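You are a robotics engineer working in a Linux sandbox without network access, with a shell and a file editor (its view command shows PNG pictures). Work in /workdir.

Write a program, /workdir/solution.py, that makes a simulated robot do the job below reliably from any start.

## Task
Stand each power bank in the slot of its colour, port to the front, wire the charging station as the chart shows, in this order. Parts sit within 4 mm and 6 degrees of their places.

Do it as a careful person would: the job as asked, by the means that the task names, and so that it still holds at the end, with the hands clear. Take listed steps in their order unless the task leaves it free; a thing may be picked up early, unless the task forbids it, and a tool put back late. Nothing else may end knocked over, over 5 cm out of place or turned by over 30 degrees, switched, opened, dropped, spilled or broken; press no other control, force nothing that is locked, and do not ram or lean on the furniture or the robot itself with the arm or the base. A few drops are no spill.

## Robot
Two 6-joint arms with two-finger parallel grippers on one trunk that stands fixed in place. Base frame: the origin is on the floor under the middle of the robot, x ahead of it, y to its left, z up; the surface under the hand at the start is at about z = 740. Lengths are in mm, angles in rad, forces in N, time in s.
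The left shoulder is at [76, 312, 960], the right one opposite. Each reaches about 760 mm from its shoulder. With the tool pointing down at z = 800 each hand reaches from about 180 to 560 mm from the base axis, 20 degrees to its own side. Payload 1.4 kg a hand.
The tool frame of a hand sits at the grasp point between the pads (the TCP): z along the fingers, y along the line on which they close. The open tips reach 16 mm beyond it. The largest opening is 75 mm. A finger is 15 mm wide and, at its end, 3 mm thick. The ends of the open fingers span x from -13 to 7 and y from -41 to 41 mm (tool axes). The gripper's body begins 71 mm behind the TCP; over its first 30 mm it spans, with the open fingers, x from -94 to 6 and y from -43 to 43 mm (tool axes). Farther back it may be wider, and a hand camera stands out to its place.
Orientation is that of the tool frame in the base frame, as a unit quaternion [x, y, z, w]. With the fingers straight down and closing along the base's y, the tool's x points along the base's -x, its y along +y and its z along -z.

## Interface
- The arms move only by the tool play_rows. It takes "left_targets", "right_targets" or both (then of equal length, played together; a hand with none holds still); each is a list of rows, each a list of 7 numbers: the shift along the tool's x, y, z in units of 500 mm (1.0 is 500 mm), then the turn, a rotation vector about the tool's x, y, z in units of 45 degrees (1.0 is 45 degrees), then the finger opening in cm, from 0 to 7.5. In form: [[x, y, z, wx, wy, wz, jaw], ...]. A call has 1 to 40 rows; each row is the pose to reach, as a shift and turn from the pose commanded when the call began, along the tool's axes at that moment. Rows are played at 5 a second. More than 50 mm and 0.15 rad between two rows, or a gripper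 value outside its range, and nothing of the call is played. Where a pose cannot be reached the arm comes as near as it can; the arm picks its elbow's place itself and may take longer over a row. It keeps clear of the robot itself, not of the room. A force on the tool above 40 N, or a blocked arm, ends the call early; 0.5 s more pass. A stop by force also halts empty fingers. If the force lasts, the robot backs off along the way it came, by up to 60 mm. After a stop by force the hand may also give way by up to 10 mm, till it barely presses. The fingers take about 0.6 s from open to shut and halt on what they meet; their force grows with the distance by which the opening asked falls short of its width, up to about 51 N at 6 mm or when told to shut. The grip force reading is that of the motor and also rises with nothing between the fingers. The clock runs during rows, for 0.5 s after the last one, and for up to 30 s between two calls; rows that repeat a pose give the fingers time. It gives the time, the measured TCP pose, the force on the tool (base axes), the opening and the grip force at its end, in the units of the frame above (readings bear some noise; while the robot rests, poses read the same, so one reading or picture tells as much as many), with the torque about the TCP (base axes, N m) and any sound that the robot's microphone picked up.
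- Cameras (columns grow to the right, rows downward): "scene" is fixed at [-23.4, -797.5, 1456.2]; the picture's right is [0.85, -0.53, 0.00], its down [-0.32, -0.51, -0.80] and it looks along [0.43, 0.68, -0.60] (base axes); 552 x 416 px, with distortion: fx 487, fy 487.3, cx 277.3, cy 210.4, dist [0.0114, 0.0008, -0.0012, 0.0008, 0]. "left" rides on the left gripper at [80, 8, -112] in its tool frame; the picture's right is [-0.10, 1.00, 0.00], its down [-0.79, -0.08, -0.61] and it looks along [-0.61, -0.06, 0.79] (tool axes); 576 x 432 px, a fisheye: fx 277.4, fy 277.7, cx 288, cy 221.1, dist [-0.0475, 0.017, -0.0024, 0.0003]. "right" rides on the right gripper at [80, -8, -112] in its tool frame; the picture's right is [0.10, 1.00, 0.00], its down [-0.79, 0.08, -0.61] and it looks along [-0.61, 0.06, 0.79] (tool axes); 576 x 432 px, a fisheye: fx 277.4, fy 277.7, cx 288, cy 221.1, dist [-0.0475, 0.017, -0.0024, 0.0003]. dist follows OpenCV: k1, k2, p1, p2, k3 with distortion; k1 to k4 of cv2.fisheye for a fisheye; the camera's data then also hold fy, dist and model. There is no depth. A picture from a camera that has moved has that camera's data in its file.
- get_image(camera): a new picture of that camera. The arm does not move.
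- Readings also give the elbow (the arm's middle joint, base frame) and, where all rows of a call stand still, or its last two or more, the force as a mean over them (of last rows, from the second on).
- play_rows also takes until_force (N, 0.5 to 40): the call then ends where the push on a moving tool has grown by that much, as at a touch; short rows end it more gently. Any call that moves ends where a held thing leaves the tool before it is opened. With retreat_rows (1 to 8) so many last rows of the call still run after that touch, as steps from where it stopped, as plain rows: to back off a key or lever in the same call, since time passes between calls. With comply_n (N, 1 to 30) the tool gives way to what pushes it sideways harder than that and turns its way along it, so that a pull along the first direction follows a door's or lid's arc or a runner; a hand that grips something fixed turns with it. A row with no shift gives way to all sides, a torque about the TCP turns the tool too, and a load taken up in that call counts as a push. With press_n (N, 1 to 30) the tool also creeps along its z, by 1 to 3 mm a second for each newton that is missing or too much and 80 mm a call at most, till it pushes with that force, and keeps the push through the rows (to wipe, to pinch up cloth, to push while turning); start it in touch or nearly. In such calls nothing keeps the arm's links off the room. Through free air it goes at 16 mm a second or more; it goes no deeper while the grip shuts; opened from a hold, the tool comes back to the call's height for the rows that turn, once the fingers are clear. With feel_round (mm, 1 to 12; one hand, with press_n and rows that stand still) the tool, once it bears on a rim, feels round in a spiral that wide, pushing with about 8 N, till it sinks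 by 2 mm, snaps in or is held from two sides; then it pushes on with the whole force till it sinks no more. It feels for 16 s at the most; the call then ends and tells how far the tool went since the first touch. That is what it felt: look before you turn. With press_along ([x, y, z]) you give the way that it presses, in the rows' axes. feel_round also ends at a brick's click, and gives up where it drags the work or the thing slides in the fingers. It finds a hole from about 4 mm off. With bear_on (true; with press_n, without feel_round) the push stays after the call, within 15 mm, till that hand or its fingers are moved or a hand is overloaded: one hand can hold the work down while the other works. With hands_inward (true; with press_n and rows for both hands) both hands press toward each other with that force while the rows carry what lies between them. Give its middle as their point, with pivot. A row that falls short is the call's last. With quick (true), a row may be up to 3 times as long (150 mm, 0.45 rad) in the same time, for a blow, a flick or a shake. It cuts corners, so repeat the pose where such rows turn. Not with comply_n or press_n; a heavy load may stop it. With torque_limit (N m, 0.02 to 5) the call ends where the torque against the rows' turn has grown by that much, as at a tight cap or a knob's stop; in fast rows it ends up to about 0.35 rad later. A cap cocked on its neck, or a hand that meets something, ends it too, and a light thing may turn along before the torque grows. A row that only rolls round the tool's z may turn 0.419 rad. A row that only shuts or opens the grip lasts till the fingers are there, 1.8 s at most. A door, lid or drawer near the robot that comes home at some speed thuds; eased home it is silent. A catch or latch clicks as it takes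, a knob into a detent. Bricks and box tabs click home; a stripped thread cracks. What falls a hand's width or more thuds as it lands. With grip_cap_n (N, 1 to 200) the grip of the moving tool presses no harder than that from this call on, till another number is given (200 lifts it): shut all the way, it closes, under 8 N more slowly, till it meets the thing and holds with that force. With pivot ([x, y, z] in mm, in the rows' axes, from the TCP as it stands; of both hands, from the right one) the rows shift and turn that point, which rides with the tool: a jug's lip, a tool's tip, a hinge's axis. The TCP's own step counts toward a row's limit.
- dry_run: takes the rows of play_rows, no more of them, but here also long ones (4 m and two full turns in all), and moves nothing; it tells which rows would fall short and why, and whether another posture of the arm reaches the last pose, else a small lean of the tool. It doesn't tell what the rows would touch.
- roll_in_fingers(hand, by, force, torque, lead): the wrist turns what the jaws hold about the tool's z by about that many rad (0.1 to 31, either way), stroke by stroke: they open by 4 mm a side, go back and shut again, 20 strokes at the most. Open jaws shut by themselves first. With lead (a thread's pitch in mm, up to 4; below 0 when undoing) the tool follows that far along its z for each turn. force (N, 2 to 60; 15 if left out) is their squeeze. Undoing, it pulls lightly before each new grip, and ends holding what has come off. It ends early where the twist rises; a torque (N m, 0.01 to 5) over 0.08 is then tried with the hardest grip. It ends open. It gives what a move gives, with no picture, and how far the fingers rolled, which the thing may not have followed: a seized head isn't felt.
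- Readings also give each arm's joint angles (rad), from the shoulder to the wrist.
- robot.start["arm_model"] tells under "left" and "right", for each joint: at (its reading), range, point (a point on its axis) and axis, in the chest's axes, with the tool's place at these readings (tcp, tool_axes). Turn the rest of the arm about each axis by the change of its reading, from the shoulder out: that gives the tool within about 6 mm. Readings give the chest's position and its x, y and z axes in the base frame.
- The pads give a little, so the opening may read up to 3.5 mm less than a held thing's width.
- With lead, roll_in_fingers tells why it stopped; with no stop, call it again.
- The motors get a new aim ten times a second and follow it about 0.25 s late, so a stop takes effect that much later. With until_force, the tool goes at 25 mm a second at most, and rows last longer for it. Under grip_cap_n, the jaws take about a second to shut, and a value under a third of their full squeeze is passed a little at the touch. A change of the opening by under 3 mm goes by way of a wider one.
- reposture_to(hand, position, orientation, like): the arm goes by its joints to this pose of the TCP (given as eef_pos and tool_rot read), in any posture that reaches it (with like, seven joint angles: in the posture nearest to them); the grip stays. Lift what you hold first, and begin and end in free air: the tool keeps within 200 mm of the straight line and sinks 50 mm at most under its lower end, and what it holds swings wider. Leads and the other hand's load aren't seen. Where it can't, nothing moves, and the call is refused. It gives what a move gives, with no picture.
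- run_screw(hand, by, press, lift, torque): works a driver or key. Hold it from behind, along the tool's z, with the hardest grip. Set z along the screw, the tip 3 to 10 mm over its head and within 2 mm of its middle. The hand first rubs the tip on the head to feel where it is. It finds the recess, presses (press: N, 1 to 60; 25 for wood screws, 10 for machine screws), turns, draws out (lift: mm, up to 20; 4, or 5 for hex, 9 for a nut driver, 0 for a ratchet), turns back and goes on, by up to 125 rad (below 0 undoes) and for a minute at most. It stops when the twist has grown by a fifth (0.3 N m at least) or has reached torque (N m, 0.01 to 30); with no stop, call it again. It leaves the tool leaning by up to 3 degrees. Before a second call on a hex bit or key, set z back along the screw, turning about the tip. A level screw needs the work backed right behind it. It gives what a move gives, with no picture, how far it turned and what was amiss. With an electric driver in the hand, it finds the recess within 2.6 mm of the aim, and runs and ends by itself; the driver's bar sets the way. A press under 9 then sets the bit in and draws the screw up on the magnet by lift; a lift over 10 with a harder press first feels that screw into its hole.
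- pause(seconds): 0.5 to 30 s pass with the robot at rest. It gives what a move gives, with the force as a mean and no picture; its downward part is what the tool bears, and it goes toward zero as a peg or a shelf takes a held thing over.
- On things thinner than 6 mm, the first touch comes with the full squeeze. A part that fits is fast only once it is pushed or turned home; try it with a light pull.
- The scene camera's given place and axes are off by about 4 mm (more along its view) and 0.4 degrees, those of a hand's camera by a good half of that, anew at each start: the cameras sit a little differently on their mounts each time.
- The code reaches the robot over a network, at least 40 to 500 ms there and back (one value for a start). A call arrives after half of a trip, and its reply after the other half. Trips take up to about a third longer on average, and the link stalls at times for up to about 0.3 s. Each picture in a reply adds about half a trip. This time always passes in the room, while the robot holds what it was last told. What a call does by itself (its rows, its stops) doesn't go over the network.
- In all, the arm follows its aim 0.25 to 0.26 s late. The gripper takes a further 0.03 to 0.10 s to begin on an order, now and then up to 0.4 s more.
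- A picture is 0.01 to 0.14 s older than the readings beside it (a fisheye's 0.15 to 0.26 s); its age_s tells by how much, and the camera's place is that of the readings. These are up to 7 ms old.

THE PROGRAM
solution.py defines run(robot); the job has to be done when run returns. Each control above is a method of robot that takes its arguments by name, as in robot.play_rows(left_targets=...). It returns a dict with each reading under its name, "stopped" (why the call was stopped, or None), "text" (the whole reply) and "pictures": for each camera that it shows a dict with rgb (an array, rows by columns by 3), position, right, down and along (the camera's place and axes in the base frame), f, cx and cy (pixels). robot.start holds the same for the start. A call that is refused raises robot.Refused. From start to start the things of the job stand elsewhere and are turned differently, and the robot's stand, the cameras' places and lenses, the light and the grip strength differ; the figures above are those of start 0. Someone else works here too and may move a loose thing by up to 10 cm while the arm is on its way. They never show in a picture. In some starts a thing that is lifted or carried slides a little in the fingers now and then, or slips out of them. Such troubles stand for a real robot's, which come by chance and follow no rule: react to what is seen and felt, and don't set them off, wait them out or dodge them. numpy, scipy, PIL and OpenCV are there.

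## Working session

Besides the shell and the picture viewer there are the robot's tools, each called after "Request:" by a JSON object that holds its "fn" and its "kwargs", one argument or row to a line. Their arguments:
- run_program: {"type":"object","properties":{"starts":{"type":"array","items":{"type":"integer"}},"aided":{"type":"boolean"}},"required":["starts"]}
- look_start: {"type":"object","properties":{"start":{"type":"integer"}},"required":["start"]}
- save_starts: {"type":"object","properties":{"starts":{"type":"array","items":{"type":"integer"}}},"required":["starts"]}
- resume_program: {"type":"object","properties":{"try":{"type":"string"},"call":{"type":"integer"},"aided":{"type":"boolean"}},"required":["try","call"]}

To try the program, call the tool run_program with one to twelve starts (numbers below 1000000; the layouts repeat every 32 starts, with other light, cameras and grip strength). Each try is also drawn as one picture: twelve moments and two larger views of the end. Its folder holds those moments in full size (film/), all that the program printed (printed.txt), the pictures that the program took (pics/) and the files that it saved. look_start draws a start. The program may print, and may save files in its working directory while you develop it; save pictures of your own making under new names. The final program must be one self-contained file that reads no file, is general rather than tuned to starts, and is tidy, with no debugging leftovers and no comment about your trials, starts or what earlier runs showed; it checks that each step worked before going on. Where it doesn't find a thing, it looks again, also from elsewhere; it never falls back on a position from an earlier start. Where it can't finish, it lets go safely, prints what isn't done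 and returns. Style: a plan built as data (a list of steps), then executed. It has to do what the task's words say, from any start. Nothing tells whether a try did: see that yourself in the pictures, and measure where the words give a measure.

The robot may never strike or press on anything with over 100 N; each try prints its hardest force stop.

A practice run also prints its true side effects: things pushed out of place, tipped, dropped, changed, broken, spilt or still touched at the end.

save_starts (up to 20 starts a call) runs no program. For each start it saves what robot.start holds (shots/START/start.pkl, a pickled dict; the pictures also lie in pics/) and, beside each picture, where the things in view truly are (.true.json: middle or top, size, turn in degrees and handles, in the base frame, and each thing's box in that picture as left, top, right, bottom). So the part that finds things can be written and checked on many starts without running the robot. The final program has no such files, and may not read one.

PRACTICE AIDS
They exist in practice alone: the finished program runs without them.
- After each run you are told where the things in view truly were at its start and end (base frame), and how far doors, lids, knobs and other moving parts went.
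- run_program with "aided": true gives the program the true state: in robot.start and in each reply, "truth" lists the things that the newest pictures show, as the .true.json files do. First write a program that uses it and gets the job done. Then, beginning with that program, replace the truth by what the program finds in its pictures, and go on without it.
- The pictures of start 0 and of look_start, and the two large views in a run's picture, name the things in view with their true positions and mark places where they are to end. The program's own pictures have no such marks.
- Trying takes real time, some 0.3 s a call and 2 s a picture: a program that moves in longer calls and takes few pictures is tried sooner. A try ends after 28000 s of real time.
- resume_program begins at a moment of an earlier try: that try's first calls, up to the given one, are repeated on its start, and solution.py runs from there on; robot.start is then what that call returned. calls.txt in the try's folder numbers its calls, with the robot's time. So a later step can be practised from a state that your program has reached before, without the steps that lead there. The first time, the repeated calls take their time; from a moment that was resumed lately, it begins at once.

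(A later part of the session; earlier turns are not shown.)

```bash
cd /workdir && ls && wc -l src/*.py && cat src/00_head.py src/10_geom.py src/20_picture.py src/30_shape.py
```

```text
build.sh
dev
mont.py
old
pics
runs
shots
solution.py
src
start0
v
    14 src/00_head.py
    98 src/10_geom.py
    84 src/20_picture.py
   173 src/30_shape.py
   167 src/40_things.py
   329 src/50_arm.py
   232 src/60_sight.py
   147 src/70_ways.py
   340 src/80_job.py
   344 src/85_hands.py
   213 src/90_skills.py
    91 src/99_plan.py
  2232 total
"""Stand three power banks in their slots, then wire the charging station."""
import contextlib
import copy
import functools
import itertools
import re
from dataclasses import dataclass, field

import cv2
import numpy as np
from scipy import ndimage
from scipy.spatial.transform import Rotation


# ---------------------------------------------------------------- geometry

DEG = np.pi / 180
TABLE = 740.0
UP = np.array([0.0, 0.0, 1.0])
FINGERS_DOWN = np.diag([-1.0, 1.0, -1.0])


def rx(a):
    c, s = np.cos(a), np.sin(a)
    return np.array([[1, 0, 0], [0, c, -s], [0, s, c]])


def ry(a):
    c, s = np.cos(a), np.sin(a)
    return np.array([[c, 0, s], [0, 1, 0], [-s, 0, c]])


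def rz(a):
    c, s = np.cos(a), np.sin(a)
    return np.array([[c, -s, 0], [s, c, 0], [0, 0, 1]])


def pose(place=(0, 0, 0), axes=None):
    """A 4 x 4 rigid transform."""
    T = np.eye(4)
    T[:3, 3] = place
    if axes is not None:
        T[:3, :3] = axes
    return T


def shifted(T, step):
    return pose(step) @ T


def lifted(T, height):
    return shifted(T, height * UP)


def inv(T):
    return pose(-T[:3, :3].T @ T[:3, 3], T[:3, :3].T)


def apply(T, points):
    return np.asarray(points, float) @ T[:3, :3].T + T[:3, 3]


def nudge(step):
    """The transform for a step of six numbers: a shift and a rotation vector."""
    return pose(step[:3], cv2.Rodrigues(np.array(step[3:], float))[0])


def offset(A, B):
    """The step, in A's axes, that takes A to B."""
    D = inv(A) @ B
    return np.r_[D[:3, 3], Rotation.from_matrix(D[:3, :3]).as_rotvec()]


def adjoint(T):
    """Carries small steps from the frame T to the frame that T is given in."""
    A = np.zeros((6, 6))
    A[:3, :3] = A[3:, 3:] = T[:3, :3]
    A[:3, 3:] = np.cross(T[:3, 3], T[:3, :3].T).T
    return A


def spread(shift, degrees):
    """A covariance from standard deviations in mm and in degrees."""
    return np.diag(np.r_[np.broadcast_to(shift, 3), np.broadcast_to(degrees, 3) * DEG] ** 2.0)


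def apart(A, B):
    return np.linalg.norm(A[:3, 3] - B[:3, 3])


def heading(T):
    return np.arctan2(T[1, 0], T[0, 0])


def wrap(angle):
    return (angle + np.pi) % (2 * np.pi) - np.pi


def unit(v):
    return v / (np.linalg.norm(v, axis=-1, keepdims=True) + 1e-12)


def grid(*axes):
    """All combinations of the given values, one to a row."""
    return np.stack(np.meshgrid(*axes, indexing="ij"), -1).reshape(-1, len(axes)).astype(float)


def tool_axes(yaw, lean):
    """Fingers down, then leant forward by `lean`, then turned about the vertical."""
    return rz(yaw) @ ry(-lean) @ FINGERS_DOWN


# ---------------------------------------------------------------- pictures

INKS = ["red", "green", "blue", "yellow", "dark", "pale", "metal"]
LEAST_STEP = np.array([0.06, 0.04, 0.05, 0.07, 0.07, 0.03, 0.06])   # of an edge, for each ink


def ink_maps(rgb):
    """How strongly each pixel shows each ink; the last axis follows INKS."""
    r, g, b = rgb[..., 0], rgb[..., 1], rgb[..., 2]
    total = r + g + b + 30
    shade = 0.3 * np.log(total)
    return np.stack([(r - np.maximum(g, b)) / total, (g - np.maximum(r, b)) / total,
                     (b - np.maximum(r, g)) / total, (np.minimum(r, g) - b) / total,
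                     -shade, (b - r) / total, shade + 2 * (b - r) / total], -1)


class Picture:
    """One picture with its lens. Points are given in the camera's own frame."""

    def __init__(self, shot):
        self.rgb = np.asarray(shot["rgb"], np.float32)
        self.size = np.array(self.rgb.shape[1::-1])
        self.focal = np.array([shot["f"], shot.get("fy", shot["f"])])
        self.middle = np.array([shot["cx"], shot["cy"]])
        self.k = np.array(shot.get("dist", np.zeros(5)), float)
        self.fisheye = shot.get("model") == "fisheye"
        axes = Rotation.from_matrix(np.c_[shot["right"], shot["down"], shot["along"]])
        self.camera = pose(shot["position"], axes.as_matrix())
        self.inks = ink_maps(cv2.GaussianBlur(self.rgb, (0, 0), 0.6))
        self.clear = np.ones(self.rgb.shape[:2], np.uint8)
        if self.fisheye:
            v, u = np.indices(self.clear.shape)
            self.clear[np.hypot(u - self.middle[0], v - self.middle[1]) > 1.03 * self.focal[0]] = 0

    def project(self, points):
        x, y, z = np.moveaxis(np.asarray(points, float), -1, 0)
        if self.fisheye:
            r = np.hypot(x, y) + 1e-9
            t = np.minimum(np.arctan2(r, z), 1.9)
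            gain = t * np.polyval(np.r_[self.k[3::-1], 1], t * t) / r
            return np.stack([x * gain, y * gain], -1) * self.focal + self.middle
        x, y = np.clip(np.array([x, y]) / np.maximum(z, 1e-3), -1.5, 1.5)
        k1, k2, p1, p2, k3 = self.k
        r2 = x * x + y * y
        gain = 1 + r2 * (k1 + r2 * (k2 + r2 * k3))
        return np.stack([x * gain + 2 * p1 * x * y + p2 * (r2 + 2 * x * x),
                         y * gain + 2 * p2 * x * y + p1 * (r2 + 2 * y * y)], -1) * self.focal + self.middle

    def rays(self, pixels):
        u = (np.reshape(pixels, (-1, 2)) - self.middle) / self.focal
        if not self.fisheye:
            u = cv2.undistortPoints(u[:, None], np.eye(3), self.k)[:, 0]
            return unit(np.c_[u, np.ones(len(u))])
        t = d = np.hypot(*u.T) + 1e-9
        for _ in range(8):
            t = d / np.polyval(np.r_[self.k[3::-1], 1], t * t)
        return np.c_[u * (np.sin(t) / d)[:, None], np.cos(t)]

    def cover(self, points, margin=3):
        """Marks the outline of these points as hidden."""
        hull = cv2.convexHull(np.round(self.project(points)).astype(np.int32))
        cv2.fillConvexPoly(self.clear, hull, 0)
        if margin:
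            cv2.polylines(self.clear, [hull], True, 0, 2 * margin)

    def without(self, hidden):
        """The same picture with more of it hidden."""
        other = copy.copy(self)
        other.clear = self.clear * ~hidden
        return other

    def nearest(self, layer, pixels):
        u = np.clip(np.round(pixels).astype(int), 0, self.size - 1)
        return layer[u[..., 1], u[..., 0]]

    def shows(self, pixels):
        inside = ((pixels > 1) & (pixels < self.size - 2)).all(-1)
        return inside & (self.nearest(self.clear, pixels) > 0)

    def colours(self, pixels):
        return cv2.remap(self.rgb, pixels.astype(np.float32), None, cv2.INTER_LINEAR,
                         borderMode=cv2.BORDER_REPLICATE)


# ---------------------------------------------------------------- shapes and their fit to a picture

class Shape:
    """A rigid thing made of boxes and flat marks, with sample points along its edges.

    A sample holds: a point, the edge's direction, the two normals that meet there, the
    rounding (below zero on the rim of a mark), its ink, its weight and its box's number.
    """

    def __init__(self, pitch):
        self.pitch = pitch
        self.boxes = np.zeros((0, 2, 3))
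        self.box_inks = np.zeros(0, int)
        self.samples = np.zeros((0, 16))

    def edge(self, a, b, first, second, rounding, ink, weight=1.0, box=0, pitch=None):
        a, b = np.array([a, b], float)
        count = max(1, int(round(np.linalg.norm(b - a) / (pitch or self.pitch))))
        points = a + np.outer((np.arange(count) + 0.5) / count, b - a)
        rest = np.r_[unit(b - a), first, second, rounding, INKS.index(ink), weight, box]
        self.samples = np.r_[self.samples, np.c_[points, np.tile(rest, (count, 1))]]

    def box(self, xs, ys, zs, ink, rounding=0.0, weight=1.0, pitch=None):
        ends = np.sort(np.array([xs, ys, zs], float), 1).T
        middle, half = ends.mean(0), (ends[1] - ends[0]) / 2 - rounding
        E = np.eye(3)
        for i in range(3) if weight else ():
            for s, t in grid([-1, 1], [-1, 1]):
                first, second = s * E[i - 1], t * E[i - 2]
                centre = middle + (first + second) * half
                self.edge(centre - E[i] * half, centre + E[i] * half, first, second,
                          rounding, ink, weight, len(self.boxes), pitch)
        self.boxes = np.r_[self.boxes, [ends]]
        self.box_inks = np.r_[self.box_inks, INKS.index(ink)]
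        return self

    def mark(self, centre, width, height, ink, disc=False, weight=1.0, pitch=None):
        """A flat mark on the face of the latest box that looks along -x."""
        if disc:
            turn = np.arange(9) * np.pi / 4
            rim = 1.08 * np.c_[np.cos(turn), np.sin(turn)]
        else:
            rim = np.array([[1, 1], [-1, 1], [-1, -1], [1, -1], [1, 1]])
        rim = centre + np.c_[np.zeros(len(rim)), rim * [width / 2, height / 2]]
        for a, b in zip(rim, rim[1:]):
            outward = unit(np.cross(b - a, [1, 0, 0]))
            trim = 0 if disc else 0.7 * unit(b - a)
            self.edge(a + trim, b - trim, [-1, 0, 0], outward, -1, ink, weight, len(self.boxes) - 1, pitch)
        return self

    def rim(self, corners, normal, outward, ink):
        """A line of edges in the plane with this normal, with the ink ending toward `outward`."""
        corners = np.array(corners, float)
        for a, b in zip(corners, corners[1:]):
            across = unit(np.cross(b - a, normal))
            self.edge(a, b, unit(EYE - a), across * np.sign(across @ outward), -1, ink, 1, 0,
                      min(self.pitch, np.linalg.norm(b - a) / 3))
        return self

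    def hits(self, eye, points):
        """Where the rays through the points enter each box (1 is the point itself)."""
        step = points - eye
        t = (self.boxes - eye) / np.where(np.abs(step) < 1e-9, 1e-9, step)[:, None, None]
        near, far = t.min(2).max(-1), t.max(2).min(-1)
        return np.where((near < far) & (near > 0), near, np.inf)

    def outline(self, eye):
        """The samples seen from `eye`: their numbers, points and outward directions."""
        S = self.samples
        core, along, first, second, rounding = S[:, :3], S[:, 3:6], S[:, 6:9], S[:, 9:12], S[:, 12]
        view = unit(eye - core)
        a, b = (view * first).sum(1), (view * second).sum(1)
        flat = rounding < 0
        ids = np.flatnonzero(np.where(flat, a > 0.3, a * b < 0))
        out = unit(np.cross(along[ids], view[ids]))
        out *= np.sign((out * (first + second)[ids]).sum(1))[:, None]
        out[flat[ids]] = second[ids][flat[ids]]
        points = core[ids] + out * np.maximum(rounding[ids], 0)[:, None]
        t = self.hits(eye, points + out)
        t[np.arange(len(ids)), S[ids, 15].astype(int)] = np.inf
        nearest = t.min(1)
        alike = np.isfinite(nearest) & (self.box_inks[t.argmin(1)] == S[ids, 13]) & ~flat[ids]
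        keep = (nearest > 0.995) & ~alike
        return ids[keep], points[keep], out[keep]


@dataclass
class Fit:
    """Where a shape lies in a camera's frame, and how well its edges were found."""
    pose: np.ndarray
    information: np.ndarray = field(default_factory=lambda: np.zeros((6, 6)))
    found: float = 0.0
    share: float = 0.0


def edge_points(picture, shape, seen):
    """The shape's visible samples with their pixels and outward normals in the picture."""
    ids, points, out = shape.outline(inv(seen)[:3, 3])
    pixels = picture.project(apply(seen, points))
    along = unit(picture.project(apply(seen, points + 0.2 * shape.samples[ids, 3:6])) - pixels)
    normals = along[:, ::-1] * [1, -1]
    outward = picture.project(apply(seen, points + 0.2 * out)) - pixels
    normals *= np.sign((normals * outward).sum(1))[:, None]
    keep = picture.shows(pixels - 2 * normals) & picture.shows(pixels + 2 * normals)
    return ids[keep], points[keep], pixels[keep], normals[keep]


def find_edges(picture, inks, pixels, normals, reach):
    """How far along each normal its ink ends, and how clearly (0 to 1)."""
    steps = np.arange(-reach - 2, reach + 2.1, 0.5)
    track = pixels[:, None] + normals[:, None] * steps[:, None]
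    rgb = picture.colours(track)
    rows = np.arange(len(pixels))
    ink = ink_maps(rgb)[rows, :, inks]
    drop = (ink[:, :-8] + ink[:, 2:-6] - ink[:, 6:-2] - ink[:, 8:]) / 2 / LEAST_STEP[inks, None]
    drop *= picture.shows(track)[:, 4:-4]
    best = (drop * np.exp(-0.5 * (steps[4:-4] / reach) ** 2)).argmax(1)
    window = rgb[rows[:, None], best[:, None] + np.arange(9)]
    change = window[:, 0] - window[:, -1]
    part = ((window - window[:, -1:]) * change[:, None]).sum(2) / ((change ** 2).sum(1)[:, None] + 1)
    shift = steps[best] + 0.5 * (np.clip(part, 0, 1).sum(1) - 0.5)
    return shift, np.clip(drop[rows, best] - 0.6, 0, 1)


def fit_shape(picture, shape, seen, covariance, reaches=(6, 4, 2, 2), expected=None):
    """Moves the shape from `seen` till its edges lie on those of the picture.

    `covariance`, in the shape's own axes, tells how far it may stray from `expected`.
    """
    expected = seen if expected is None else expected
    prior = np.linalg.inv(covariance)
    fit = Fit(seen)
    for reach in reaches:
        ids, points, pixels, normals = edge_points(picture, shape, seen)
        if len(ids) < 6:
            return Fit(seen)
        shift, clarity = find_edges(picture, shape.samples[ids, 13].astype(int), pixels, normals, reach)
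        goal = (pixels * normals).sum(1) + shift
        weight = clarity * shape.samples[ids, 14]
        local = apply(seen, points)
        across = (picture.project(local) * normals).sum(1)
        slope = np.stack([(picture.project(local + 0.01 * e) * normals).sum(1) - across
                          for e in seen[:3, :3].T], 1) / 0.01
        J = np.c_[slope, np.cross(points, slope)]
        for scale in (0.6 * reach, 0.4 * reach, 0.3 * reach):
            miss = goal - (picture.project(apply(seen, points)) * normals).sum(1)
            W = weight / (1 + (miss / scale) ** 2) ** 2 / max(1.0, 0.5 * reach) ** 2
            information = J.T @ (J * W[:, None])
            pull = J.T @ (W * miss) + prior @ offset(seen, expected)
            seen = seen @ nudge(np.linalg.solve(information + prior, pull))
        good = (clarity > 0.3) / (1 + (miss / 0.9) ** 4)
        fit = Fit(seen, information, good.sum(), np.average(good, weights=shape.samples[ids, 14]))
    return fit


def best_swing(picture, shape, seen, reach, rolls=(0,)):
    """Turns the camera, by up to `reach` pixels and by each roll, to where the edges match best."""
    layers = cv2.GaussianBlur(picture.inks, (0, 0), 1.2) / LEAST_STEP
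    ids, points, pixels, normals = edge_points(picture, shape, seen)
    if len(ids) < 6:
        return seen
    pick = np.linspace(0, len(ids) - 1, min(len(ids), 300)).astype(int)
    inks, normals = shape.samples[ids[pick], 13].astype(int), normals[pick]
    weight, local = shape.samples[ids[pick], 14], apply(seen, points[pick])
    steps = np.arange(-reach, reach + 1, 2.5) / picture.focal[0]
    turns = Rotation.from_rotvec(grid(steps, steps, np.array(rolls) * DEG)).as_matrix()
    moved = picture.project(local @ turns.transpose(0, 2, 1))
    sides = [np.clip(np.round(moved + s * normals).astype(int), 0, picture.size - 1) for s in (-2, 2)]
    inner, outer = (layers[u[..., 1], u[..., 0], inks] for u in sides)
    score = (np.clip(inner - outer, -0.5, 1.5) * picture.shows(moved)) @ weight
    return pose(axes=turns[score.argmax()]) @ seen
```

```bash
cd /workdir && cat src/40_things.py src/50_arm.py
```

```text
# ---------------------------------------------------------------- the things of the job

PORT_HEIGHT = 32.0
HUB_PORTS = {"hub 1": ("red", 76), "hub 2": ("green", 38), "hub 3": ("blue", 0),
             "hub DOCK": ("yellow", -38), "hub IN": ("dark", -76)}
OTHER_PORTS = {"dock": -165, "supply": -262}
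SLOTS = {"red": 248, "green": 200, "blue": 152}
SLOT_FLOOR = 6.2
BANK = np.array([100.0, 22.0, 56.0])
BANK_PORT = np.array([-50.0, 0.0, 0.0])
IN_SLOT = np.array([50.7, 0.0, SLOT_FLOOR + 28])        # the middle of a bank that is pushed back
PLUGS = {"large": ((26, 16, 9), (8, 12, 4.5)),          # housing and tip: length, width, height
         "small": ((26, 13, 9), (6, 8.3, 2.6)),
         "round": ((26, 11, 11), (9, 5.5, 5.5))}
LEAD_SPAN = 245.0               # how far a plug trails behind the other when that is drawn along


@functools.cache
def station_shape(*banks):
    """The station, with banks (ink, y) in their slots.

    The origin is on the table under the hub's middle port; x points into the hub.
    """
    shape = Shape(6).box((0, 85), (-100, 100), (0, 65), "pale", 5, 0.3)
    for ink, y in HUB_PORTS.values():
        mouth = (6.8, 6.8) if ink == "dark" else (14, 6.2)
        shape.mark((0, y, 51.5), 30, 13.3, ink, pitch=3)
        shape.mark((0, y, PORT_HEIGHT), *mouth, "dark", ink == "dark", pitch=2)
    y = OTHER_PORTS["dock"]
    shape.box((0, 85), (y - 45, y + 45), (0, 65), "pale", 5, 0.3)
    shape.mark((0, y, 51.5), 30, 13.2, "yellow", pitch=3)
    shape.mark((0, y, PORT_HEIGHT), 10.3, 4.2, "dark", pitch=2)
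    shape.box((25, 62), (y - 38, y + 38), (65, 82), "pale", weight=0)
    y = OTHER_PORTS["supply"]
    shape.box((0, 105), (y - 30, y + 30), (0, 65), "dark", 5, 0.5, 5)
    shape.box((105, 168), (y - 16, y + 18), (0, 12), "dark", weight=0)
    shape.box((-11.2, 106), (125.5, 274.5), (0, SLOT_FLOOR), "dark", 0, 0.3)
    shape.box((101.3, 106), (125.5, 274.5), (0, 34), "dark", weight=0)
    for ink, y in SLOTS.items():
        for side in (-1, 1):
            shape.box((-0.8, 101.3), (y + side * 12.6, y + side * 15.9), (SLOT_FLOOR, 28.8), ink, 0, 0.4)
        shape.box((-7, -0.8), (y - 15.9, y + 15.9), (SLOT_FLOOR, 15), ink, 0, 0.7, 3)
    fixed = len(shape.boxes)
    for ink, y in banks:
        shape.box(*np.outer(BANK, [-0.5, 0.5]) + np.c_[IN_SLOT + (0, y, 0)], ink, 3, 0.3)
    shape.samples = shape.samples[(shape.samples[:, 15] < fixed) | (shape.samples[:, 2] > 38)]
    return shape


def bank_shape(ink):
    """The origin is the bank's middle; the port looks along -x."""
    return Shape(4).box(*np.outer(BANK, [-0.5, 0.5]), ink, 3)


def slotted_bank_shape(ink):
    """The part of a bank that shows above the walls of a slot."""
    shape = bank_shape(ink)
    shape.samples = shape.samples[shape.samples[:, 2] > 10]
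    return shape


@functools.cache
def plug_shape(kind, ink):
    """The origin is the housing's middle; the tip points along x."""
    housing, tip = PLUGS[kind]
    half = housing[0] / 2
    shape = Shape(1.6).box(*np.outer(housing, [-0.5, 0.5]), ink, 2)
    shape.box((half - 1.5, half + tip[0]), *np.outer(tip[1:], [-0.5, 0.5]), "pale",
              2.6 if kind == "round" else 0.4, 0.3)
    shape.box((-half - 10, -half + 3), (-3, 3), (-3, 3), ink, 2.7, 0.4)
    return shape.box((-half - 25, -half - 8), (-2, 2), (-2, 2), ink, weight=0)


@functools.cache
def plug_ends(kind, ink, held):
    """The edges of a plug that show in the fingers (shoulders and front) or in a port (shoulders and flanks)."""
    housing = np.array(PLUGS[kind][0])
    x, y, z = housing / 2 - 2
    shape = Shape(0.8 if held else 2).box(*np.outer(housing, [-0.5, 0.5]), ink, weight=0)
    for side, up in grid([-1, 1], [-1, 1]):
        shape.edge((-x, side * 3.4, up * z), (-x, side * (y + 0.7), up * z), (-1, 0, 0), (0, 0, up), 2, ink,
                   pitch=(y - 2.7) / 4)
        if held:
            shape.edge((x, 0, up * z), (x, side * 3, up * z), (1, 0, 0), (0, 0, up), 2, ink)
        else:
            shape.edge((-x, side * y, up * z), (-3, side * y, up * z), (0, side, 0), (0, 0, up), 2, ink)
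    return shape


STATION = station_shape()
CHART_LEAN = pose(axes=ry(28 * DEG))
CHART_BOARD = np.array([[(-2, -210, 0), (6, 210, 318)]], float)
CHART_FOOT = np.array([[(0, -210, 0), (175, 210, 3)]], float)
CHART_LINES = {"red": (171, 56, 107), "green": (139, 31, 85), "blue": (107, 5, 63),     # a drawn lead's two
               "yellow": (-20, -106, 109), "dark": (-46, -172, 72)}                     # ends, and its lowest point
GAPS = np.array([[(0, -292, 0), (105, 290, 12)]], float)
WALL = np.array([[(-600, 630, -100), (900, 900, 900)]], float)
TABLE_TOP = np.array([[-225.0, -610], [470, 610]])


@dataclass(eq=False)
class Thing:
    """A bank or a plug, and where it was last seen."""
    kind: str
    ink: str
    pose: np.ndarray = None
    range: float = np.inf       # from how far it was seen
    placed: bool = False
    port: str = None            # of a plug: where it belongs
    port_seen: bool = False     # of a bank: whether it is known which end has the port

    def __post_init__(self):
        self.is_bank = self.kind == "bank"
        self.size = BANK if self.is_bank else np.array(PLUGS[self.kind][0], float)
        self.shape = bank_shape(self.ink) if self.is_bank else plug_shape(self.kind, self.ink)

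    def __str__(self):
        colour = "black" if self.ink == "dark" else self.ink
        return f"{colour} bank" if self.is_bank else f"{colour} {self.kind} plug"


# ---------------------------------------------------------------- the hand's own shape

FINGER = np.array([(16, -5.3, 2.7), (1.9, -17.9, 5.2), (-11, -26.2, 7.5), (-36, -42, 17.9),
                   (-50, -51, 25), (-64, -60, 28)])      # sections: z, front edge's x, thickness
FINGER_BACK = 6.0
FINGERTIP = np.array([0.0, 0.0, 16.0])
EYE = np.array([80.0, 0.0, -112.0])
WIDE_OPEN = 75.0


def finger_shape(opening):
    """The outline that the two fingers show to the hand's camera."""
    shape = Shape(3).box((0, 1), (0, 1), (-201, -200), "dark", weight=0)
    for side in (-1, 1):
        y = side * (opening + 1) / 2
        corner = [(FINGER_BACK, y, FINGER[0, 0])]
        inner = corner + [(x, y, z) for z, x, _ in FINGER[:3]]
        outer = corner + [(FINGER_BACK, y + side * thick, z) for z, _, thick in FINGER[:4]]
        shape.rim(inner, (0, -side, 0), (-1, 0, 1), "dark").rim(outer, (1, 0, 0), (0, side, 1), "dark")
    return shape


def hand_parts(opening):
    """The corners of convex pieces that together make up what the camera sees of the hand."""
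    parts = [grid([FINGER_BACK, -94], np.linspace(-66, 66, 7), [-64, -90]),
             grid([-10, -80], [-36, 0, 36], [-90, -170])]
    for side in (-1, 1):
        for sections in zip(FINGER, FINGER[1:]):
            parts.append(np.array([(x, side * ((opening + 1) / 2 + t), z) for z, front, thick in sections
                                   for x in (FINGER_BACK, front) for t in (0, thick)]))
    return parts


def hand_balls(opening):
    """Balls (x, y, z, radius) that fill the hand, for keeping it clear of things."""
    balls = [np.c_[grid(np.linspace(-86, -2, 5), np.linspace(-58, 58, 6), [-72, -95]), np.full(60, 9)],
             [(-44, 0, z, 38) for z in (-120, -160, -200, -240)],
             [(x, 0, EYE[2] - 8, 14) for x in (10, 35, 58)], [(*(EYE + [4, 0, -6]), 27)]]
    for z in (16, 11, 6, 0, -8, -16, -26, -38, -50, -62):
        front, thick = (np.interp(-z, -FINGER[:, 0], FINGER[:, i]) for i in (1, 2))
        xs = np.linspace(front, FINGER_BACK, 3 + int(-front / 15))
        ys = np.outer([-1, 1], (opening + 1) / 2 + np.array([0, thick])).ravel()
        balls.append(grid(xs, ys, [z], [0]))
    return np.concatenate(balls)


# ---------------------------------------------------------------- the arms

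SHOULDERS = {"left": np.array([60.0, 300, 960]), "right": np.array([60.0, -300, 960])}
UPPER_ARM, FOREARM, WRIST, HAND = 264.0, np.array([245.0, 0, 60]), 74.0, np.array([44, 0, 166.3])
FOREARM_LENGTH, FOREARM_BEND = np.linalg.norm(FOREARM), np.arctan2(FOREARM[2], FOREARM[0])
LOWEST = np.array([-100, -70, 24, -83, -83, -113]) * DEG
HIGHEST = np.array([100, 100, 165, 83, 83, 113]) * DEG
STIFFNESS = np.array([80, 80, 80, 10, 10, 10]) * 1000.0             # N mm a radian
FRICTION = np.array([0.45, 0.47, 0.65, 1.15, 1.1, 0.75]) * DEG      # how far a joint trails its aim
LOAD_FRICTION = np.array([0, 0.135, 0.11, 0.5, 0, 0]) * DEG / 1000  # and how much more for a N mm of load
WIND_UP = np.array([1.0, 1.5, 1.5, 2.0, 2.0, 2.0]) * DEG            # travel that surely breaks it loose
FLEX = np.array([0.3, 0.07, 0.04, 0.04, 0.12, 0.08])                # a link trails its motor by this part
SAG = np.array([0, 0.06, 0.17, 0, 0, 0]) * DEG / 1000               # a link sags this much for a N mm
LEVERS = np.array([450, 450, 380, 260, 180, 50])                    # from each joint to the fingertips


def chain(hand, q):
    """For six joint angles: a point on each axis, the axes, and the tool's pose."""
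    turn = rz(q[0])
    shoulder = SHOULDERS[hand] + 20 * turn[:, 0]
    elbow = shoulder + turn @ ry(q[1]) @ (UPPER_ARM * UP)
    wrist = elbow + turn @ ry(q[1] + q[2] - np.pi / 2) @ FOREARM
    pitched = turn @ ry(q[1] + q[2] + q[3] - np.pi)
    swung = pitched @ rx(q[4])
    swivel = wrist - WRIST * pitched[:, 2]
    axes = swung @ rz(q[5]) @ FINGERS_DOWN
    return (np.array([SHOULDERS[hand], shoulder, elbow, wrist, swivel, swivel]),
            np.array([UP, turn[:, 1], turn[:, 1], turn[:, 1], pitched[:, 0], swung[:, 2]]),
            pose(swivel + axes @ HAND, axes))


def bend(out, up):
    """Shoulder and elbow angles that put the wrist so far out and up, or None."""
    cosine = (out ** 2 + up ** 2 - UPPER_ARM ** 2 - FOREARM_LENGTH ** 2) / (2 * UPPER_ARM * FOREARM_LENGTH)
    if abs(cosine) > 1:
        return None
    elbow = np.arccos(cosine)
    inner = np.arctan2(FOREARM_LENGTH * np.sin(elbow), UPPER_ARM + FOREARM_LENGTH * cosine)
    return np.arctan2(out, up) - inner, elbow + FOREARM_BEND


def joints_of(hand, T):
    """The six joint angles for a pose of the tool, or None."""
    swivel = T[:3, 3] - T[:3, :3] @ HAND - SHOULDERS[hand]
    turn = np.arctan2(swivel[1], swivel[0])
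    M = rz(-turn) @ T[:3, :3] @ FINGERS_DOWN
    pitch = np.arctan2(M[0, 2], M[2, 2])
    angles = bend(np.hypot(*swivel[:2]) - 20 + WRIST * np.sin(pitch), swivel[2] + WRIST * np.cos(pitch))
    if angles is None:
        return None
    return np.array([turn, *angles, pitch + np.pi - sum(angles),
                     np.arcsin(np.clip(-M[1, 2], -1, 1)), np.arctan2(M[1, 0], M[1, 1])])


def twists(hand, q):
    """How the tool moves for a small turn of each joint: one step in the base frame to a column."""
    points, axes, _ = chain(hand, q)
    return np.c_[np.cross(points, axes), axes].T


def loads(hand, q):
    """The torques that the arm's weight puts on its joints."""
    points, axes, tool = chain(hand, q)
    weights = np.array([14, 10, 4.4, 9.8])
    middles = np.r_[(points[1:4] + points[2:5]) / 2, [apply(tool, [-40, 0, -110])]]
    torques = np.zeros(6)
    for j in (1, 2, 3):
        torques[j] = weights[j - 1:] @ (middles[j - 1:] - points[j]) @ [axes[j, 1], -axes[j, 0], 0]
    return torques


class Trouble(Exception):
    """A step went wrong; it may be tried again."""


class Link:
    """The robot, with its latest readings and the sounds that it has heard."""

    def __init__(self, robot):
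        self.robot, self.reply, self.sounds, self.arms = robot, robot.start, set(), []

    def call(self, control, **arguments):
        try:
            reply = getattr(self.robot, control)(**arguments)
        except self.robot.Refused as refusal:
            raise Trouble(f"{control} was refused: {refusal}") from refusal
        self.sounds |= set(re.findall("[a-z]+", str(reply.get("heard"))))
        if control != "get_image":
            self.reply = reply
        return reply

    def heard(self, sound):
        """Tells if this sound has come since it was last asked for."""
        came = sound in self.sounds
        self.sounds.discard(sound)
        return came


class Bearings:
    """A Kalman filter for where the station stands and how far each arm's readings are off.

    Its state: the station's x, y, z and heading; then, for each arm, six joint offsets and a step
    from the reckoned tool frame to the real one.
    """
    FIRST = {"left": 4, "right": 16}

    def __init__(self):
        arm = np.r_[np.full(6, 2.0 * DEG), np.full(3, 1.0), np.full(3, 0.6 * DEG)]
        self.state = np.r_[np.zeros(2), TABLE, np.zeros(25)]
        self.covariance = np.diag(np.r_[30, 30, 1.0, 5 * DEG, arm, arm] ** 2)

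    @property
    def station(self):
        return pose(self.state[:3], rz(self.state[3]))

    def joint_offsets(self, hand):
        return self.state[self.FIRST[hand]:][:6]

    def hand_offset(self, hand):
        return nudge(self.state[self.FIRST[hand]:][6:12])

    def loosen(self, hand, travel):
        """The offsets change a little as the joints travel."""
        joints = self.FIRST[hand] + np.arange(6)
        self.covariance[joints, joints] += (0.04 * DEG) ** 2 + (0.15 * DEG) ** 2 * min(travel, 1.5)

    def slope(self, arm):
        """How the station, as this arm's camera sees it, moves with the state."""
        H, first = np.zeros((6, len(self.state))), self.FIRST[arm.hand]
        back = adjoint(inv(self.station))
        H[:3, :3], H[5, 3] = self.station[:3, :3].T, 1
        H[:, first:first + 6] = -back @ twists(arm.hand, arm.bent(arm.joints))
        H[:, first + 6:first + 12] = -back @ adjoint(arm.tool)
        return H

    def doubt(self, arm):
        H = self.slope(arm)
        return H @ self.covariance @ H.T

    def correct(self, arm, fit):
        """Takes in a fit of the station to a picture of this arm's camera."""
        noise = np.linalg.inv(0.5 * fit.information + np.linalg.inv(spread(40, 10))) + spread(0.1, 0.03)
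        before = self.state.copy()
        for _ in range(3):
            H = self.slope(arm)
            miss = offset(inv(arm.camera) @ self.station, fit.pose) + H @ (self.state - before)
            gain = self.covariance @ H.T @ np.linalg.inv(H @ self.covariance @ H.T + noise)
            self.state = before + gain @ miss
        self.covariance = self.covariance - gain @ H @ self.covariance
        self.covariance = (self.covariance + self.covariance.T) / 2


class Arm:
    """Drives one arm by its joints, with their friction and their offsets made up for."""

    def __init__(self, link, hand, bearings):
        self.link, self.hand, self.bearings = link, hand, bearings
        link.arms.append(self)
        self.aim = self.motors
        self.jaw = min(self.opening, WIDE_OPEN)
        self.learnt = np.zeros((2, 6))                  # more of a lead for each joint, going down and up
        self.mount = None                               # the camera in the tool's frame
        self.held = None                                # the thing in the fingers
        self.hold = None                                # and its pose in the tool's frame

    # ---- what the readings tell

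    def reading(self, name):
        return self.link.reply[f"{self.hand}_{name}"]

    @property
    def read_pose(self):
        axes = Rotation.from_quat(self.reading("tool_rot")).as_matrix()
        return pose(self.reading("eef_pos"), axes)

    @property
    def opening(self):
        return self.reading("opening")

    @property
    def motors(self):
        """The joint readings, refined by that of the tool's place, which has more digits."""
        read, side = self.reading("joint angles"), 1 if self.hand == "right" else -1
        q = np.array([side * read[0], read[1], read[3], read[4], side * (np.pi / 2 - read[5]), -side * read[6]])
        points, axes, tool = chain(self.hand, q)
        J = np.cross(axes, tool[:3, 3] - points).T
        miss = self.reading("eef_pos") - tool[:3, 3]
        return q + J.T @ np.linalg.solve(J @ J.T + 100.0 ** 2 * np.eye(3), miss)

    @property
    def joints(self):
        motors = self.motors
        return motors - FLEX * (self.aim - motors)

    def bent(self, q):
        return q + self.bearings.joint_offsets(self.hand) + SAG * loads(self.hand, q)

    def tool_at(self, q):
        return chain(self.hand, self.bent(q))[2] @ self.bearings.hand_offset(self.hand)

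    @property
    def tool(self):
        return self.tool_at(self.joints)

    @property
    def camera(self):
        return self.tool @ self.mount

    def joints_for(self, T, spare=0.0):
        """The joint angles that bring the real tool to T, or None if it is out of reach."""
        q = joints_of(self.hand, T @ inv(self.bearings.hand_offset(self.hand)))
        if q is None:
            return None
        q = q - self.bearings.joint_offsets(self.hand)
        if (q < LOWEST + spare).any() or (q > HIGHEST - spare).any():
            return None
        return q - SAG * loads(self.hand, q)

    # ---- motion

    def take_aim(self, q):
        """Sets the commanded pose afresh, to that of these joint angles."""
        T, side = chain(self.hand, q)[2], 1 if self.hand == "right" else -1
        like = [side * q[0], q[1], 0, q[2], q[3], np.pi / 2 - side * q[4], -side * q[5]]
        try:
            self.link.call("reposture_to", hand=self.hand, position=T[:3, 3].tolist(),
                           orientation=Rotation.from_matrix(T[:3, :3]).as_quat().tolist(),
                           like=[float(a) for a in like])
            self.aim = np.array(q)
        except Trouble:
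            self.aim = self.motors

    def play(self, aims, rest=0, jaw=None):
        """Commands these joint angles, one set to a row, and then rests for so many rows."""
        self.jaw = self.jaw if jaw is None else min(jaw, WIDE_OPEN)
        steps, before = [], self.aim
        for aim in aims:
            step = offset(chain(self.hand, before)[2], chain(self.hand, aim)[2])
            count = int(max(np.linalg.norm(step[:3]) / 42, np.linalg.norm(step[3:]) / 0.13)) + 1
            steps.extend(np.linspace(before, aim, count + 1)[1:])
            before = aim
        steps += [before] * rest
        start = self.joints
        for first in range(0, len(steps), 40):
            origin, batch = chain(self.hand, self.aim)[2], steps[first:first + 40]
            rows = [(offset(origin, chain(self.hand, q)[2]) / np.repeat([500, np.pi / 4], 3)).tolist()
                    + [float(self.jaw) / 10] for q in batch]
            reply = self.link.call("play_rows", **{self.hand + "_targets": rows})
            self.aim = batch[-1]
            if reply["stopped"] or "short by" in reply["text"]:
                for arm in self.link.arms:              # a stop resets the commanded poses of both
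                    arm.take_aim(arm.motors)
                raise Trouble(reply["stopped"] or f"the {self.hand} arm fell short")
        self.bearings.loosen(self.hand, np.abs(self.joints - start).max())

    def lead(self, q, steps):
        """How far the aims must lead the joints at these angles, for them to move the way of `steps`."""
        friction = FRICTION + LOAD_FRICTION * np.abs(loads(self.hand, q))
        return np.where(steps > 0, self.learnt[1] + friction, self.learnt[0] - friction)

    def aims_along(self, path):
        """Aims that take the joints through these angles: each joint is led by as much as it trails."""
        before, lead, aims = self.joints, self.aim - self.joints, []
        for q in path:
            lead = np.where(np.abs(q - before) * LEVERS > 0.1, self.lead(q, q - before), lead)
            aims.append(q + lead)
            before = q
        return aims

    def follow(self, path, rest=2, jaw=None, free=True):
        """Takes the joints through these angles. In free air it learns how far they trail."""
        steps = np.diff([self.joints, *path], axis=0)[-5:]
        self.play(self.aims_along(path), rest, jaw)
        surprise = self.aim - self.joints - self.lead(self.joints, steps[-1])
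        steady = (steps * steps[-1] > 0).all(0) & (np.abs(steps.sum(0)) > WIND_UP) & (np.abs(surprise) < 0.8 * DEG)
        if free and rest:
            self.learnt[(steps[-1] > 0).astype(int), range(6)] += 0.25 * surprise * steady

    def reach(self, T):
        q = self.joints_for(T)
        if q is None:
            raise Trouble(f"out of the {self.hand} arm's reach")
        return q

    def line_to(self, goal, step):
        """The joint angles along a straight line to this pose, as far as it is within reach."""
        start = self.tool
        whole = offset(start, goal)
        count = int(max(np.linalg.norm(whole[:3]), 250 * np.linalg.norm(whole[3:])) / step) + 1
        path = [self.joints_for(start @ nudge(whole * (i + 1) / count)) for i in range(count)]
        return [q for q in path if q is not None] or [self.joints]

    def slide(self, goal, step=10.0, **options):
        self.follow(self.line_to(goal, step), **options)

    def stroke(self, goal, way, run_up, beyond):
        """Backs off, then passes through `goal` along `way` in one stroke, with all joints sliding."""
        there = self.reach(goal)
        travel = there - self.reach(shifted(goal, -run_up * way))
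        extra = np.sign(travel) * np.maximum(WIND_UP - np.abs(travel), 0)
        start, back = there - travel - extra, []
        left = run_up - (goal[:3, 3] - self.tool[:3, 3]) @ way
        if left > 8:
            back = self.line_to(shifted(self.tool, -0.6 * left * way), 0.4 * left)
        lead = self.lead(there, travel)
        parts = np.linspace(0, 1 + beyond / run_up, int((run_up + beyond) / 4) + 2)[1:]
        self.play(self.aims_along(back + [start, start]) +
                  [there + lead - (1 - part) * travel - max(0, 1 - part / 0.6) * extra for part in parts], 2)

    def pressing(self, force, point):
        """The aim that makes a blocked point of the hand press with this force."""
        points, axes, _ = chain(self.hand, self.bent(self.joints))
        return self.joints + np.cross(axes, point - points) @ force / STIFFNESS

    def shove(self, force, point):
        """A short push with this force, after which the arm goes slack."""
        push = self.pressing(force, point)
        with contextlib.suppress(Trouble):              # a hard push may count as a blocked arm
            self.play([push, push, self.joints], 2)

    def rub(self, goal, force):
        """Slides to a pose while the fingertips press down with this force."""
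        extra = self.pressing(-force * UP, apply(self.tool, FINGERTIP)) - self.joints
        self.play([aim + extra for aim in self.aims_along(self.line_to(goal, 7))], 1)

    def grip(self, jaw, rest=0):
        self.play([self.aim], rest, jaw)
```

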